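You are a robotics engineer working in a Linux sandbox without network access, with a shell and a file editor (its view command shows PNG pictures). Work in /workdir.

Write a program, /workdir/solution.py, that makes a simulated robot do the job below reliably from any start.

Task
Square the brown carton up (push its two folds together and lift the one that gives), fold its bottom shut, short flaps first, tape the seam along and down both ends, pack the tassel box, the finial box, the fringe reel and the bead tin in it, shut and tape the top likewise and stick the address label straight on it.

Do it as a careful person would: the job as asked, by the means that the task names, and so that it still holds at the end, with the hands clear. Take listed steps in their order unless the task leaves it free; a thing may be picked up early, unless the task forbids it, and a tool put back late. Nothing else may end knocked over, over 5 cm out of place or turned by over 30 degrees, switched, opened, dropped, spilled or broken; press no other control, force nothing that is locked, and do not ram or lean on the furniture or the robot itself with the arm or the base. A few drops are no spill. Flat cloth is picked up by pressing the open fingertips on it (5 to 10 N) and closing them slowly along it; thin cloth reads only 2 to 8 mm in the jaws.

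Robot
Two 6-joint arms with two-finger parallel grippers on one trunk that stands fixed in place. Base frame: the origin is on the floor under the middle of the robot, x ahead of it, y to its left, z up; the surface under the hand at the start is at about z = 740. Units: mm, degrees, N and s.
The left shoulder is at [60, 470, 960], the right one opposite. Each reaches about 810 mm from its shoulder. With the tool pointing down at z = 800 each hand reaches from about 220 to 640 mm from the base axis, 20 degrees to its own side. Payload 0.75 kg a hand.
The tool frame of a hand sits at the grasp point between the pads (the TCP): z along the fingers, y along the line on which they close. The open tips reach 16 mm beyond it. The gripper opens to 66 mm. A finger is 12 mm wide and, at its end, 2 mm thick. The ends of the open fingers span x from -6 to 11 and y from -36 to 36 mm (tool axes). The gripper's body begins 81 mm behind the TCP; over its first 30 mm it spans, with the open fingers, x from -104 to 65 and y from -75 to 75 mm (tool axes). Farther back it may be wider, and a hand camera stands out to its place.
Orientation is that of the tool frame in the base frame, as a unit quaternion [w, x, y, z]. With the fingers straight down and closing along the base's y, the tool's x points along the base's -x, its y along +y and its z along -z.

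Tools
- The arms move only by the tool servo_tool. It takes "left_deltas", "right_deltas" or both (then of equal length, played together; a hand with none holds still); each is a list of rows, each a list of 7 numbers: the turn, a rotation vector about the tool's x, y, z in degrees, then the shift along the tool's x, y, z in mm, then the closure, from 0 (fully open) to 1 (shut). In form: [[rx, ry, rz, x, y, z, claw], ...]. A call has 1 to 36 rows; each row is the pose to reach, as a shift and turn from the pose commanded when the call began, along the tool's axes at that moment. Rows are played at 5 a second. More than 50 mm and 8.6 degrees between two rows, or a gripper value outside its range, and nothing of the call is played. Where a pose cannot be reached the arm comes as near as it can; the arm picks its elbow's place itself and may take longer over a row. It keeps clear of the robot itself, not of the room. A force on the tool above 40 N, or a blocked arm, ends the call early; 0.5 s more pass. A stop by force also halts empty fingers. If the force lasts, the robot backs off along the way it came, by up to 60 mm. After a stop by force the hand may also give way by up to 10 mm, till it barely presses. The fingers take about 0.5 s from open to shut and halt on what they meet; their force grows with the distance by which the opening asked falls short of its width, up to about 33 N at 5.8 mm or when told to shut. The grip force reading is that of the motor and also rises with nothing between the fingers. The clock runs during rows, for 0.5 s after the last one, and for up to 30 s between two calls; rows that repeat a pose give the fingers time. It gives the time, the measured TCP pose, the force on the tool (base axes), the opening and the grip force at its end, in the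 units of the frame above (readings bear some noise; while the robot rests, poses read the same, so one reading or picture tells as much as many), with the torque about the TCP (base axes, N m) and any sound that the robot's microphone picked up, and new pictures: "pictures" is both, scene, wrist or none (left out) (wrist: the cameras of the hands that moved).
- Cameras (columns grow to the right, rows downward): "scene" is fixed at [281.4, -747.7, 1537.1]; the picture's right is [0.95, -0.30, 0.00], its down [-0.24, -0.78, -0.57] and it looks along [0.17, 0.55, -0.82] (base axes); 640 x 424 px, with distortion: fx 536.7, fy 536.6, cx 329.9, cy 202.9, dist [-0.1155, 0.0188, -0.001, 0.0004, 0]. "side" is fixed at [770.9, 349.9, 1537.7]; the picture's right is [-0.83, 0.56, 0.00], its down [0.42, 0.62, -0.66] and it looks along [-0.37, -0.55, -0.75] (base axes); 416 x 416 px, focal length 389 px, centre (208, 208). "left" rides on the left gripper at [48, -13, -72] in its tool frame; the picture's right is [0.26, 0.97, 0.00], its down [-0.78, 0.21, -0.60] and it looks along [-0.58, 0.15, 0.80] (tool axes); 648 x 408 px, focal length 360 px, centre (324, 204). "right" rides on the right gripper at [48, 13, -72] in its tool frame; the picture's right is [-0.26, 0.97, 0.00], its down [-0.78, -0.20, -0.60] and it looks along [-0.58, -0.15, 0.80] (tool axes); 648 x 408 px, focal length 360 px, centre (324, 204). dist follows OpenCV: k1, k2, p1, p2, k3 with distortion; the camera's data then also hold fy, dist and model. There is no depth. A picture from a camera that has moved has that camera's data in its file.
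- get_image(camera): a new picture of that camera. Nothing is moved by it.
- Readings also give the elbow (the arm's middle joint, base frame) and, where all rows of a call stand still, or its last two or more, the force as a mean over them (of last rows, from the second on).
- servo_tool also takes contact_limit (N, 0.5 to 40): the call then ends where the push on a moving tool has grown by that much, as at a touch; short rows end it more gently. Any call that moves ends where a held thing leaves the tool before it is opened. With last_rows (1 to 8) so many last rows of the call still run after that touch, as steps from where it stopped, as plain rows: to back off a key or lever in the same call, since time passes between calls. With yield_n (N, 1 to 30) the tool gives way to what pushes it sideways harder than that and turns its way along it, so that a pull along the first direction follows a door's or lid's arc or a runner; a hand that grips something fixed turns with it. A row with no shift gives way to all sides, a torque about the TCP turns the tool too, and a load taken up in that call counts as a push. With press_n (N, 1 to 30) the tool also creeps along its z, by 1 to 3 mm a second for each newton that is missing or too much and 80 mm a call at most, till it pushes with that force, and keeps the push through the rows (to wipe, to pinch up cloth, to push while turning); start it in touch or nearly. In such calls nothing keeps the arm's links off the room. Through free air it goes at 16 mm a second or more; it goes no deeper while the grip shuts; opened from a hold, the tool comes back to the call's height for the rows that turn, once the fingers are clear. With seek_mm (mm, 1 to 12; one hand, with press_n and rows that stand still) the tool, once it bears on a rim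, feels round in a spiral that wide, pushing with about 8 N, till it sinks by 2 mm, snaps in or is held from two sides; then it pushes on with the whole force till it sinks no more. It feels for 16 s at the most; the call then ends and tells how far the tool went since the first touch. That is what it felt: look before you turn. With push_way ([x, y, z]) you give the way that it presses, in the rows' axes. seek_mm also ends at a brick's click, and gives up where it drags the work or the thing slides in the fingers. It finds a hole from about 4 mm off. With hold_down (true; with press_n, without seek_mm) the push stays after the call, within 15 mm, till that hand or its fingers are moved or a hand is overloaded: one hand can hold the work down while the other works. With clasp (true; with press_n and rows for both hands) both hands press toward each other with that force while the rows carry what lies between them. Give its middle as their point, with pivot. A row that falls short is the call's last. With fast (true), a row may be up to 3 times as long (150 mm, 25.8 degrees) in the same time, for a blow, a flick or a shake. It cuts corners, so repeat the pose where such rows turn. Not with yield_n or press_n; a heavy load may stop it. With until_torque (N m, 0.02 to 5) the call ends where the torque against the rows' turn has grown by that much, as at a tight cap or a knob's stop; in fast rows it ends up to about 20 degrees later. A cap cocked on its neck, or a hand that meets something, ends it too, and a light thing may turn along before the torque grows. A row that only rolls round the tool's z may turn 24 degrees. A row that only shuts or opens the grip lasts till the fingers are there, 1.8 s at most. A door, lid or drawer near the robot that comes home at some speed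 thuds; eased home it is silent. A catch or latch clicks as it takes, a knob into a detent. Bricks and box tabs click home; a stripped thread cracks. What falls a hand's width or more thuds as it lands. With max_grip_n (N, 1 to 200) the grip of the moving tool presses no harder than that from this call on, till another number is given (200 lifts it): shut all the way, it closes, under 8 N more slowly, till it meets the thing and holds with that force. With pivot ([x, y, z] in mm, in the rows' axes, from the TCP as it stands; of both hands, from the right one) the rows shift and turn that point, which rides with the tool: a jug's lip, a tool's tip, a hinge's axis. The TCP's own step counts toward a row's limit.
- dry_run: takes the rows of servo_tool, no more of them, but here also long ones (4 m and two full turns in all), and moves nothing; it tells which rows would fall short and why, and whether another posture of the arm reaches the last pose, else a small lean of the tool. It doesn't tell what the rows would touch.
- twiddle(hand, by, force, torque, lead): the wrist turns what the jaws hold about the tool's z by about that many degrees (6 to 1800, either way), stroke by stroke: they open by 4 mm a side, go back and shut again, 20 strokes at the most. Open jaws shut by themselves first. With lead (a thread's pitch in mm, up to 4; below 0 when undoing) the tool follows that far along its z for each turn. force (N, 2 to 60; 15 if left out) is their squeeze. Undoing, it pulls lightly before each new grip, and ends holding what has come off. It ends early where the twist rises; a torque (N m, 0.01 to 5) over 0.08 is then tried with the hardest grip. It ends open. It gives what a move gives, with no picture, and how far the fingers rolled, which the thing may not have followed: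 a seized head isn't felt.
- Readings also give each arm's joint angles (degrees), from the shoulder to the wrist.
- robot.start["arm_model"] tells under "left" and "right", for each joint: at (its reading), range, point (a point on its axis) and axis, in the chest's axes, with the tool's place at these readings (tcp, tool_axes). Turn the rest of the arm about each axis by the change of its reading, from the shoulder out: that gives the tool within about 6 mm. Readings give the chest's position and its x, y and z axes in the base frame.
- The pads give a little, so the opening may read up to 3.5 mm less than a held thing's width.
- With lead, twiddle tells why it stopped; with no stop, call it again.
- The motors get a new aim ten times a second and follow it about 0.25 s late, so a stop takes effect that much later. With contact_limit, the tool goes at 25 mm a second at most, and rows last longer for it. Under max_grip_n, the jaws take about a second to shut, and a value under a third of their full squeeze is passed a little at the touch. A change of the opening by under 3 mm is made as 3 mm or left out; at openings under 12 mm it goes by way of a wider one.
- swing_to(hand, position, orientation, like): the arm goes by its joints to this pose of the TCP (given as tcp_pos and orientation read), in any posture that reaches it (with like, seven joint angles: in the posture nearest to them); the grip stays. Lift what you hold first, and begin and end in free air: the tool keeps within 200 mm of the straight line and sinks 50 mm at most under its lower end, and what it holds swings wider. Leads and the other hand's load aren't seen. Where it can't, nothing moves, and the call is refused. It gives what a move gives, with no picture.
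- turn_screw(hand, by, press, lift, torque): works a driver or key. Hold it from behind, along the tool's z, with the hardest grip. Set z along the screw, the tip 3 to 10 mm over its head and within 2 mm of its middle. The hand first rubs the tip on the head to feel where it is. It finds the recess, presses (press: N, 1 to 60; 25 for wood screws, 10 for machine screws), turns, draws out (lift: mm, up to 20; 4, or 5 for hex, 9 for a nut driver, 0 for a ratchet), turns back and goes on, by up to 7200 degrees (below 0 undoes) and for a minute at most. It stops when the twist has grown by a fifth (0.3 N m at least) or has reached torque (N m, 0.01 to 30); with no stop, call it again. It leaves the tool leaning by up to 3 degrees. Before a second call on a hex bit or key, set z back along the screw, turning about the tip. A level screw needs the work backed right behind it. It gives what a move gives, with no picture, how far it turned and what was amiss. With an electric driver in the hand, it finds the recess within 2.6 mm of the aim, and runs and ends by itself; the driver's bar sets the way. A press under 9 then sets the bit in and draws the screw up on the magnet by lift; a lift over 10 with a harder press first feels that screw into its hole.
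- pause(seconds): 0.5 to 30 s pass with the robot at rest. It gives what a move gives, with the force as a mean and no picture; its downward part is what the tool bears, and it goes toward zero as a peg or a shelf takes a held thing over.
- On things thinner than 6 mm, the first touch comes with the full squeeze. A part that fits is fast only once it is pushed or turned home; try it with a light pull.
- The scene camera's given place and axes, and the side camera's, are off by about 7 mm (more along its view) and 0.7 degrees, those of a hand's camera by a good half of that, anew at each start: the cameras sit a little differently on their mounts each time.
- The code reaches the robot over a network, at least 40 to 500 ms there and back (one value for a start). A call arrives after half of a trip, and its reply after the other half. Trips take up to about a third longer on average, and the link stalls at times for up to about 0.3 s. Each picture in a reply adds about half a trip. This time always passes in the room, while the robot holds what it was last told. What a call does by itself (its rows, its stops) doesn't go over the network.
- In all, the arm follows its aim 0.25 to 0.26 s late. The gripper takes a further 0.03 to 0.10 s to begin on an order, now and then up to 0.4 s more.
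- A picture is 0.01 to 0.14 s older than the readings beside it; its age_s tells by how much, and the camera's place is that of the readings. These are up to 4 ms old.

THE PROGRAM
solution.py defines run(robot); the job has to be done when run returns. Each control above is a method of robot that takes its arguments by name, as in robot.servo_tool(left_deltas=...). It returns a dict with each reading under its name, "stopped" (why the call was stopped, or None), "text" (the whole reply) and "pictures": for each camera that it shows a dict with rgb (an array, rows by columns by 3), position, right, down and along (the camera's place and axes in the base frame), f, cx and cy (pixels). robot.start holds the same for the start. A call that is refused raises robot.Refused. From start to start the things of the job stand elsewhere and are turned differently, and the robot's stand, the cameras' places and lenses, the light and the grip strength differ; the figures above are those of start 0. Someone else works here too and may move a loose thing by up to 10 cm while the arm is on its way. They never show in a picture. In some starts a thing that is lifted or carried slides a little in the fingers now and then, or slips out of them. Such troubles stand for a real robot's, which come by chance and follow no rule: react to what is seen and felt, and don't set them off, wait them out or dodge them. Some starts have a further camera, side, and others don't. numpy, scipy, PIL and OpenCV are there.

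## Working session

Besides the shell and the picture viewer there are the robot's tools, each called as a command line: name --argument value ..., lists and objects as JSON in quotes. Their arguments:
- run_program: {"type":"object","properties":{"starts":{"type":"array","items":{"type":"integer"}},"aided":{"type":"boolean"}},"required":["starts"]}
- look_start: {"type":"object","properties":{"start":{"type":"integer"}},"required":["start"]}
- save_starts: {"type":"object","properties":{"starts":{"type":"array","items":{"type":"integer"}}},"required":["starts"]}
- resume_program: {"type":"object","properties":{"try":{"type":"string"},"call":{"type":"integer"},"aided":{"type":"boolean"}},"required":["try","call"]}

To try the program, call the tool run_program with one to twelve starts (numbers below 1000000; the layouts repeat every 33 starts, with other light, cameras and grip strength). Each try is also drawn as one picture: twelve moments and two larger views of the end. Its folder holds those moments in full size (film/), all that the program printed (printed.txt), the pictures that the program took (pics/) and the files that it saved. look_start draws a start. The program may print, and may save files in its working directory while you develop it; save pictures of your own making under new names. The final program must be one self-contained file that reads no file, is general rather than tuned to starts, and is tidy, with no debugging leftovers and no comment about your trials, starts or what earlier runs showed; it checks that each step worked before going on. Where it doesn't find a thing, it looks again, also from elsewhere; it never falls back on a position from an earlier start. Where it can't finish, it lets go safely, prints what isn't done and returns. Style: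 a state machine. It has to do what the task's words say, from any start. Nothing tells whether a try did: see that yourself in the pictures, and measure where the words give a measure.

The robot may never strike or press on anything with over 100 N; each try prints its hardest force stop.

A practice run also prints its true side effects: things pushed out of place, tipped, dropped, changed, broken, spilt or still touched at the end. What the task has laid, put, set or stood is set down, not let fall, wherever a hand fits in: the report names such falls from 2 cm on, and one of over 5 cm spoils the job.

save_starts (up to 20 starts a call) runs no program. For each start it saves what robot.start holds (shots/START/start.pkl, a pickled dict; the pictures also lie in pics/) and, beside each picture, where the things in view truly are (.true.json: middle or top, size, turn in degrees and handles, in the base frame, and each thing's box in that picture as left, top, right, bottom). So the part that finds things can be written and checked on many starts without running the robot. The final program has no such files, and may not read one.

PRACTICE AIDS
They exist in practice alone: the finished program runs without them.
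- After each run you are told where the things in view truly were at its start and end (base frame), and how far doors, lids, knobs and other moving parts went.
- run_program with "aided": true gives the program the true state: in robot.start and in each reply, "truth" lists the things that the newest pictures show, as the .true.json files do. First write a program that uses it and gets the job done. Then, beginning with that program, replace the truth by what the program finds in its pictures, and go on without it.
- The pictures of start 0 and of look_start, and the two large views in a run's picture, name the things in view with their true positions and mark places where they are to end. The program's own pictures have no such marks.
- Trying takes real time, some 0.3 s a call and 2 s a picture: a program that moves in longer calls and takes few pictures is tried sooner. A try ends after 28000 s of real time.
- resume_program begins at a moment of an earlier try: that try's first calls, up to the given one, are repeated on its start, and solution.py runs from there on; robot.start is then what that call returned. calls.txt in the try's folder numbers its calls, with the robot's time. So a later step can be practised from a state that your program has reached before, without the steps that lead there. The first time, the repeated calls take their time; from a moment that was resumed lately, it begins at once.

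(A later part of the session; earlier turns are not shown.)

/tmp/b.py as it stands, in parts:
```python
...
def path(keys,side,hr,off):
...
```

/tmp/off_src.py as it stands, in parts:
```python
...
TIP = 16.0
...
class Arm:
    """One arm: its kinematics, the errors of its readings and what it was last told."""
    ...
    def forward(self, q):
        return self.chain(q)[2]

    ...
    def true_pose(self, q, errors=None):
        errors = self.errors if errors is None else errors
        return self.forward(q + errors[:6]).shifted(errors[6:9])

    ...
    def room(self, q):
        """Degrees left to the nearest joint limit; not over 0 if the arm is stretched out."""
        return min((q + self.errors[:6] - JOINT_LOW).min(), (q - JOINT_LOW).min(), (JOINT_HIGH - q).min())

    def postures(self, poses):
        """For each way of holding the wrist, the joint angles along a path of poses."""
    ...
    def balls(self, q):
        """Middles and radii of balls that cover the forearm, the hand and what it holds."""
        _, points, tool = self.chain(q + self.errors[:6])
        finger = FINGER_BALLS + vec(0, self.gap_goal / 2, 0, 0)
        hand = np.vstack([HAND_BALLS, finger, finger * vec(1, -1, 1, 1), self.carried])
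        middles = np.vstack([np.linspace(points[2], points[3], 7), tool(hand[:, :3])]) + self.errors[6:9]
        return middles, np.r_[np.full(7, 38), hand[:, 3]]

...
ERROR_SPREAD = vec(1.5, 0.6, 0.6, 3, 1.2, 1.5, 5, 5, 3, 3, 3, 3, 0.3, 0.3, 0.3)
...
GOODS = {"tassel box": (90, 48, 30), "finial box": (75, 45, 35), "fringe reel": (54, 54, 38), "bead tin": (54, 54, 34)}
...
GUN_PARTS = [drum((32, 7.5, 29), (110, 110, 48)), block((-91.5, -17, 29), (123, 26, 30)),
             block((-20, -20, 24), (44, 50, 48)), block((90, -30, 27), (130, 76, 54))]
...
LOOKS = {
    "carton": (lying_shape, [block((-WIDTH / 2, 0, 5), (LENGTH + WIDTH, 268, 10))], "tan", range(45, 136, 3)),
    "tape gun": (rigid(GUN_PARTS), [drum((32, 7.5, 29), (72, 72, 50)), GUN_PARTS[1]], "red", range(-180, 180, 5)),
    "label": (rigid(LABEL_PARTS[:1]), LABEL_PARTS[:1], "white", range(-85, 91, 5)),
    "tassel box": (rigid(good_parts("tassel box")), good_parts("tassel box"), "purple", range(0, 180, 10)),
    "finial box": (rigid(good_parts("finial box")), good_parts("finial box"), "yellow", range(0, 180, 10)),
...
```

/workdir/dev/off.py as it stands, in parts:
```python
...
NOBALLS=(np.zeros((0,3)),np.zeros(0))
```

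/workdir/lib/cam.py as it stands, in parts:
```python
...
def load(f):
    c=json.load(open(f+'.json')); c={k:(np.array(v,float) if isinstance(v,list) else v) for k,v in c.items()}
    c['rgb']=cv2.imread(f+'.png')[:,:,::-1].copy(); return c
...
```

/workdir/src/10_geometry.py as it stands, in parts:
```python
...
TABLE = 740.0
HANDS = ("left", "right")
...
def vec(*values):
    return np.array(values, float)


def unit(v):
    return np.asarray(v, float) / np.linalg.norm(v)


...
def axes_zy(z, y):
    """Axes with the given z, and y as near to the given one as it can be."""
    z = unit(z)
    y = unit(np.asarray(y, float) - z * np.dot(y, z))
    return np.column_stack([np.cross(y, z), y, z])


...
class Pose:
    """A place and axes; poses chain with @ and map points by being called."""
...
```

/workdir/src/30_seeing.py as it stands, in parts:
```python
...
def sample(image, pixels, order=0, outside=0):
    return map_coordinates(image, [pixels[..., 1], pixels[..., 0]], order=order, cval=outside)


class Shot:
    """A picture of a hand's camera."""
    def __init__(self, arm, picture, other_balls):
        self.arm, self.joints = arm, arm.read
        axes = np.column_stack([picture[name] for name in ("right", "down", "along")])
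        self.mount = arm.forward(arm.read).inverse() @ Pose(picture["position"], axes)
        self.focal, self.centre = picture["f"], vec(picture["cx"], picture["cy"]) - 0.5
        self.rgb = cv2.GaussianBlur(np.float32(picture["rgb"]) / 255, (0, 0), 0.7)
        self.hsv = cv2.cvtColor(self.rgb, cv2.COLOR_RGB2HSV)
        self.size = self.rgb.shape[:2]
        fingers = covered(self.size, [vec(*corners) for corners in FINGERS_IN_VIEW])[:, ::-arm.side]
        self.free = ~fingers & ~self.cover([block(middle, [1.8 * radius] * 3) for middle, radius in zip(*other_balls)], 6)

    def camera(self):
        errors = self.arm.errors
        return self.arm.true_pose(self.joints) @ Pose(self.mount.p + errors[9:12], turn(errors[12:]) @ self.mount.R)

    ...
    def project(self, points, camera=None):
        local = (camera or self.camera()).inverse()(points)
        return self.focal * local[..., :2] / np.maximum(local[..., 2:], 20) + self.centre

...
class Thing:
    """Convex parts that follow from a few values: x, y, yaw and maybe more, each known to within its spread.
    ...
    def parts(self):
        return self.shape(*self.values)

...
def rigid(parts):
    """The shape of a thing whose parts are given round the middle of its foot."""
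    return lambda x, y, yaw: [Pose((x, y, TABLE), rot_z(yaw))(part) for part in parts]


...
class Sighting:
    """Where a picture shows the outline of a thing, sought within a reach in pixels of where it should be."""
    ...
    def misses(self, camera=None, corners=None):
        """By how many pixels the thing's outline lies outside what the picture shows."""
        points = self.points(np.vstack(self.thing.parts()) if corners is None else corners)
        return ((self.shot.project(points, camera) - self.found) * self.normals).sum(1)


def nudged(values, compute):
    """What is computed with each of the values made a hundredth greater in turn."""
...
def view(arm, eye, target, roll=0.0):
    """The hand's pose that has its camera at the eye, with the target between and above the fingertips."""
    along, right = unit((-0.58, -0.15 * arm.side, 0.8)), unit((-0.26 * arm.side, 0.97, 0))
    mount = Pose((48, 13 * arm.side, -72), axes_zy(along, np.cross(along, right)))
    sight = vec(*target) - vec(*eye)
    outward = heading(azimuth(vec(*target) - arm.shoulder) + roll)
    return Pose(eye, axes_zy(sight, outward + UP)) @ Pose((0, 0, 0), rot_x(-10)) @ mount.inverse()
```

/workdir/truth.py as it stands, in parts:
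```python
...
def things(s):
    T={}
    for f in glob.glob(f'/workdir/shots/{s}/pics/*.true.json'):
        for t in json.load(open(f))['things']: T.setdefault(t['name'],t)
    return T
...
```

```bash
cd /workdir; cat > /tmp/v2.py <<'E'
exec(open('/workdir/dev/off.py').read())
sys.path.insert(0,'/workdir'); from truth import things
rng=np.random.default_rng(0); Sighting.search=lambda *a:None
A={h:Arm(h) for h in HANDS}
W={h:[] for h in HANDS}
for f in glob.glob('/workdir/runs/0[2-5]*/st*.pkl'):
    st=pickle.load(open(f,'rb'))
    for h in HANDS:
        q=st['arms'][h]['goal']
        if A[h].forward(q).p[2]<930: W[h].append(q)
def tipJ(a,q):
    f=lambda:a.true_pose(q)((0,0,TIP)); return (np.array(nudged(a.errors,f))-f()).T*100
Q={h:sum(tipJ(A[h],q).T@tipJ(A[h],q) for q in W[h])/len(W[h]) for h in HANDS}
def layout(s):
    T=things(s); c=T['brown carton']; l=T['address label']
    out=[Thing(lying_shape,(*c['centre'][:2],c['yaw']+180),(.01,.01,.01)),Thing(LOOKS['label'][0],(*l['centre'][:2],l['yaw']+90)),Thing(rigid(GUN_PARTS),(470,c['centre'][1]-420,0),loose=2)]
    return out+[Thing(LOOKS[g][0],(*T[g]['centre'][:2],T[g]['yaw'])) if g in T else Thing(LOOKS[g][0],(300,200,0)) for g in GOODS]
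LAY=[layout(s) for s in(0,4,9,11,18,21)]
def shot(a,q):
    a.read=q; along,right=unit((-0.58,-0.15*a.side,0.8)),unit((-0.26*a.side,0.97,0)); c=a.forward(q)@Pose((48,13*a.side,-72),axes_zy(along,np.cross(along,right)))
    return Shot(a,dict(position=c.p,right=c.R[:,0],down=c.R[:,1],along=c.R[:,2],f=360,cx=324,cy=204,rgb=np.zeros((408,648,3),np.uint8)),NOBALLS)
def info(h,q):
    a=A[h]; sh=shot(a,q); out=[]; cams=[sh.camera(),*nudged(a.errors,sh.camera)]
    for L in LAY:
        J=[]
        for k,t in enumerate(L):
            s=Sighting(sh,t,4,[o for o in L if o is not t])
            if len(s.found)<4: continue
            m=s.misses(); j=np.zeros((len(m),30+21)); o=15*(h=='right'); C=np.vstack(t.parts())
            j[:,o:o+15]=100*(np.array([s.misses(c,C) for c in cams[1:]])-m).T; j[:,30+3*k:33+3*k]=100*(np.array(nudged(t.values,s.misses))-m).T; J.append(j)
        if not J: out.append(np.zeros((51,51))); continue
        J=np.vstack(J); H=J.T@J/2.**2; N=np.zeros((51,6)); N[o+9:o+15]=np.diag([.4]*3+[.06]*3)
        out.append(H-H@N@np.linalg.inv(np.eye(6)+N.T@H@N)@N.T@H)
    return np.array(out)
def cand(h,eye,tg,roll):
    a=A[h]; P=view(a,eye,(*tg,TABLE),roll); q=max([t[0] for t in a.postures([P])],key=lambda q:q[4]); tip=P((0,0,TIP)); m,r=a.balls(q)
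    if a.room(q)<12 or q[4]<20 or (m[:,2]-r).min()<890 or (m[:,0]+r).max()>600 or abs(q[3])>100 or abs(q[5])>130: return None
    if h=='left' and (m[:,1]-r).min()<-130 or h=='right' and (m[:,1]+r).max()>130: return None
    return q
C={h:[] for h in HANDS}
for h in HANDS:
    while len(C[h])<130:
        r10=lambda *a:int(round(rng.uniform(*a),-1))
        eye=(r10(250,520),r10(-60,380) if h=='left' else r10(-650,0),r10(990,1200)); tg=(r10(380,500),r10(-150,150) if h=='left' else r10(-420,-100)); roll=int(rng.choice(range(-150,151,30)))
        q=cand(h,eye,tg,roll)
        if q is not None: C[h].append(((eye,tg,roll),q,info(h,q)))
FIX={'left':[((330,190,1150),(360,150),60),((400,30,1130),(430,-10),60)],'right':[((370,-280,1200),(400,-260),-60),((360,-520,1170),(400,-570),30)]}
for h in HANDS:
    for i,v in enumerate(FIX[h]): q=cand(h,*v); print(h,v,q); FIX[h][i]=(v,q,info(h,q) if q is not None else 0)
pickle.dump((C,FIX,Q),open('/tmp/v2.pkl','wb'))
E
time python3 /tmp/v2.py; cat > /tmp/v3.py <<'E'
exec(open('/workdir/dev/off.py').read())
C,FIX,Q=pickle.load(open('/tmp/v2.pkl','rb'))
P0=np.diag(np.r_[ERROR_SPREAD,ERROR_SPREAD,[.01]*3,[100,100,30]*6]**-2.)
def cost(H):
    S=np.linalg.inv(P0+H); return np.array([np.sqrt(np.einsum('kij,ij->k',S[:,o:o+15,o:o+15],Q[h])) for o,h in((0,'left'),(15,'right'))])
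for n in(3,5,7):
    sel={h:list(range(n)) for h in HANDS}; tot=lambda:sum(f[2] for h in HANDS for f in FIX[h])+sum(C[h][i][2] for h in HANDS for i in sel[h])
    for it in range(3):
        for h in HANDS:
            for k in range(n):
                base=tot()-C[h][sel[h][k]][2]; sel[h][k]=min(range(len(C[h])),key=lambda i:(cost(base+C[h][i][2])**2).sum()+1e3*(i in sel[h] and i!=sel[h][k]))
    print(n,cost(tot()))
    for h in HANDS:
        for i in sel[h]: print('  ',h,C[h][i][0],C[h][i][1].round())
E
python3 /tmp/v3.py
```

```text
left ((330, 190, 1150), (360, 150), 60) [ 35.3  17.4  69.   20.5 106.7  30. ]
left ((400, 30, 1130), (430, -10), 60) None
right ((370, -280, 1200), (400, -260), -60) None
right ((360, -520, 1170), (400, -570), 30) [ -3.9   6.6  80.1 -11.7 113.9 -26.6]
3 [[1.5 1.5 1.8 1.5 1.3 1.4]
 [1.2 1.2 1.4 1.3 1.3 1.4]]
   left ((350, 50, 1050), (450, 90), -120) [ 70.  28.  80. -48.  74. -99.]
   left ((440, 340, 990), (450, -120), 150) [  15.    9.  105.   39.   58. -111.]
   left ((250, 320, 1000), (470, -100), -150) [ 56. -27. 148. -51.  21. -19.]
   right ((350, -490, 1090), (490, -350), -150) [-31. -18. 136.  64.  64.  56.]
   right ((460, -150, 1000), (410, -120), 60) [ 47.  45.  49. -12.  99. -83.]
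   right ((310, -650, 1000), (500, -340), -30) [-40.  10. 106.  29.  90. -85.]
5 [[1.1 1.1 1.2 1.1 0.9 1. ]
 [0.9 0.9 0.9 0.9 0.9 1. ]]
   left ((350, 50, 1050), (450, 90), -120) [ 70.  28.  80. -48.  74. -99.]
   left ((250, 320, 1000), (470, -100), -150) [ 56. -27. 148. -51.  21. -19.]
   left ((400, 20, 1010), (490, -110), 90) [44. 50. 40. 28. 79. 29.]
   left ((440, 340, 990), (450, -120), 150) [  15.    9.  105.   39.   58. -111.]
   left ((490, 160, 1020), (410, -10), 120) [21. 39. 73. 62. 81. 58.]
   right ((500, -380, 1180), (390, -110), -120) [ -5.  22.  71.  58. 105.  73.]
   right ((490, -200, 1010), (440, -120), 30) [ 37.  53.  32.  -1. 112. -65.]
   right ((270, -620, 1010), (400, -180), -120) [-38.   4. 114.  27.  98. -94.]
   right ((250, -140, 990), (450, -230), 60) [ 65.  29.  83. -29.  96.  19.]
   right ((390, -370, 1040), (490, -310), -150) [ -1.  -8. 133.  61.  41.  54.]
7 [[0.9 0.9 1.  0.9 0.8 0.9]
 [0.7 0.7 0.8 0.7 0.8 0.8]]
   left ((350, 50, 1050), (450, 90), -120) [ 70.  28.  80. -48.  74. -99.]
   left ((250, 320, 1000), (470, -100), -150) [ 56. -27. 148. -51.  21. -19.]
   left ((400, 20, 1010), (490, -110), 90) [44. 50. 40. 28. 79. 29.]
   left ((490, 40, 1000), (400, 80), 120) [ 36.  53.  36.  26.  95. 117.]
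   left ((290, 30, 1080), (440, -90), -90) [ 73.  36.  54. -34.  88. -49.]
   left ((400, 70, 1080), (380, -110), 120) [36. 38. 57. 49. 86. 43.]
   left ((440, 340, 990), (450, -120), 150) [  15.    9.  105.   39.   58. -111.]
   right ((500, -380, 1180), (390, -110), -120) [ -5.  22.  71.  58. 105.  73.]
   right ((490, -200, 1010), (440, -120), 30) [ 37.  53.  32.  -1. 112. -65.]
   right ((500, -180, 1010), (490, -290), 90) [  47.   44.   58.  -41.   97. -102.]
   right ((250, -140, 990), (450, -230), 60) [ 65.  29.  83. -29.  96.  19.]
   right ((270, -620, 1010), (400, -180), -120) [-38.   4. 114.  27.  98. -94.]
   right ((350, -490, 1090), (490, -350), -150) [-31. -18. 136.  64.  64.  56.]
   right ((350, -270, 1020), (500, -190), 120) [ 53.   4. 117. -48.  54. -43.]
real	0m32.567s
user	0m30.255s
sys	0m0.899s
```

```bash
cd /workdir; cat > /tmp/v4.py <<'E'
exec(open('/tmp/v2.py').read().split('C={h:')[0])
G={'left':np.array([(x,y,770.) for x in range(240,640,30) for y in range(-110,300,30)]),'right':np.array([(x,y,750.) for x in range(260,660,30) for y in range(-700,0,30)])}
for h in HANDS:
    cs=[]
    while len(cs)<500:
        r10=lambda *a:int(round(rng.uniform(*a),-1))
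        eye=(r10(250,480),r10(0,300) if h=='left' else r10(-650,-100),r10(1100,1300)); tg=(r10(340,520),r10(-50,200) if h=='left' else r10(-600,-150)); roll=int(rng.choice(range(-150,151,30)))
        q=cand(h,eye,tg,roll)
        if q is None: continue
        sh=shot(A[h],q); ok=np.all([sample(sh.free,sh.project(G[h]+vec(a,b,0))) for a in(-40,40) for b in(-40,40)],0)
        d=G[h]-eye; ok&=np.hypot(d[:,0],d[:,1])<-d[:,2]*.8; cs.append(((eye,tg,roll),q,ok))
    O=np.array([c[2] for c in cs]).astype(np.float32); U=1-(1-O)@(1-O).T/O.shape[1]; qs=np.array([c[1] for c in cs]); D=np.abs(qs[:,None]-qs).max(2)
    S=np.triu(U-D/600+.15*np.maximum(O.mean(1)[:,None],O.mean(1)))
    for k in np.argsort(-S.ravel())[:5]:
        i,j=divmod(k,len(cs)); print(h,U[i,j].round(2),*[(cs[m][0],cs[m][1].round(),O[m].mean().round(2)) for m in(i,j)])
E
python3 /tmp/v4.py | sed 's/array//g;s/np.float32//g'
```

```text
left 0.85 (((280, 240, 1260), (370, 180), 90), ([ 29.,  -3.,  75.,  26., 107.,  56.]), (0.39)) (((280, 230, 1300), (390, 0), 120), ([ 27.,  -3.,  72.,  40., 102.,  56.]), (0.63))
left 0.84 (((320, 260, 1240), (380, 170), 90), ([ 22.,   2.,  75.,  30., 107.,  47.]), (0.41)) (((280, 230, 1300), (390, 0), 120), ([ 27.,  -3.,  72.,  40., 102.,  56.]), (0.63))
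left 0.86 (((280, 240, 1260), (370, 180), 90), ([ 29.,  -3.,  75.,  26., 107.,  56.]), (0.39)) (((260, 250, 1290), (360, -30), 120), ([ 26.,  -7.,  78.,  42., 103.,  44.]), (0.57))
left 0.85 (((320, 260, 1240), (380, 170), 90), ([ 22.,   2.,  75.,  30., 107.,  47.]), (0.41)) (((260, 250, 1290), (360, -30), 120), ([ 26.,  -7.,  78.,  42., 103.,  44.]), (0.57))
left 0.86 (((380, 160, 1230), (480, -20), -120), ([ 57.,  10.,  66., -25.,  83., -99.]), (0.41)) (((360, 220, 1290), (490, 190), -120), ([  57.,    6.,   62.,  -37.,  101., -108.]), (0.54))
right 0.74 (((320, -390, 1290), (500, -300), -150), ([ -7., -28.,  99.,  37.,  83.,  93.]), (0.54)) (((330, -290, 1280), (370, -300), -150), ([ 23., -20.,  89.,  15.,  87., 126.]), (0.4))
right 0.74 (((330, -250, 1300), (510, -170), -120), ([22., -5., 71., 28., 95., 75.]), (0.4)) (((270, -400, 1280), (380, -430), -120), ([ -8., -30.,  96.,  26., 100.,  83.]), (0.35))
right 0.71 (((420, -380, 1280), (390, -230), -150), ([ -3.,  -8.,  82.,  37.,  92., 119.]), (0.38)) (((320, -390, 1290), (500, -300), -150), ([ -7., -28.,  99.,  37.,  83.,  93.]), (0.54))
right 0.76 (((450, -510, 1300), (430, -400), -120), ([-23.,   9.,  56.,  40., 114.,  97.]), (0.43)) (((330, -250, 1300), (510, -170), -120), ([22., -5., 71., 28., 95., 75.]), (0.4))
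right 0.71 (((320, -390, 1290), (500, -300), -150), ([ -7., -28.,  99.,  37.,  83.,  93.]), (0.54)) (((360, -370, 1250), (350, -290), -150), ([  1., -20.,  98.,  30.,  87., 114.]), (0.29))
```

```bash
cd /workdir; ls; ls src dev; wc -l src/*; cat mk.sh
```

```text
__pycache__
dev
dry.py
lib
mk.sh
mont.py
pics
runs
sh.sh
shots
solution.py
src
start0
truth.py
v
zoom.py
dev:
cal.json
col.py
dev.py
e1.py
e2.py
e3.py
g.py
off.py

src:
10_geometry.py
20_arms.py
30_seeing.py
35_things.py
40_carton.py
50_tape.py
60_goods.py
70_label.py
  131 src/10_geometry.py
  351 src/20_arms.py
  243 src/30_seeing.py
   61 src/35_things.py
  143 src/40_carton.py
   92 src/50_tape.py
   99 src/60_goods.py
   54 src/70_label.py
 1174 total
#!/bin/bash
# mk.sh file... : solution.py = core sources + dev helpers + the experiment file(s)
cd /workdir; for f in src/[1-8]*.py dev/dev.py "$@"; do cat $f; echo; echo; done > solution.py; python3 -m py_compile solution.py
```

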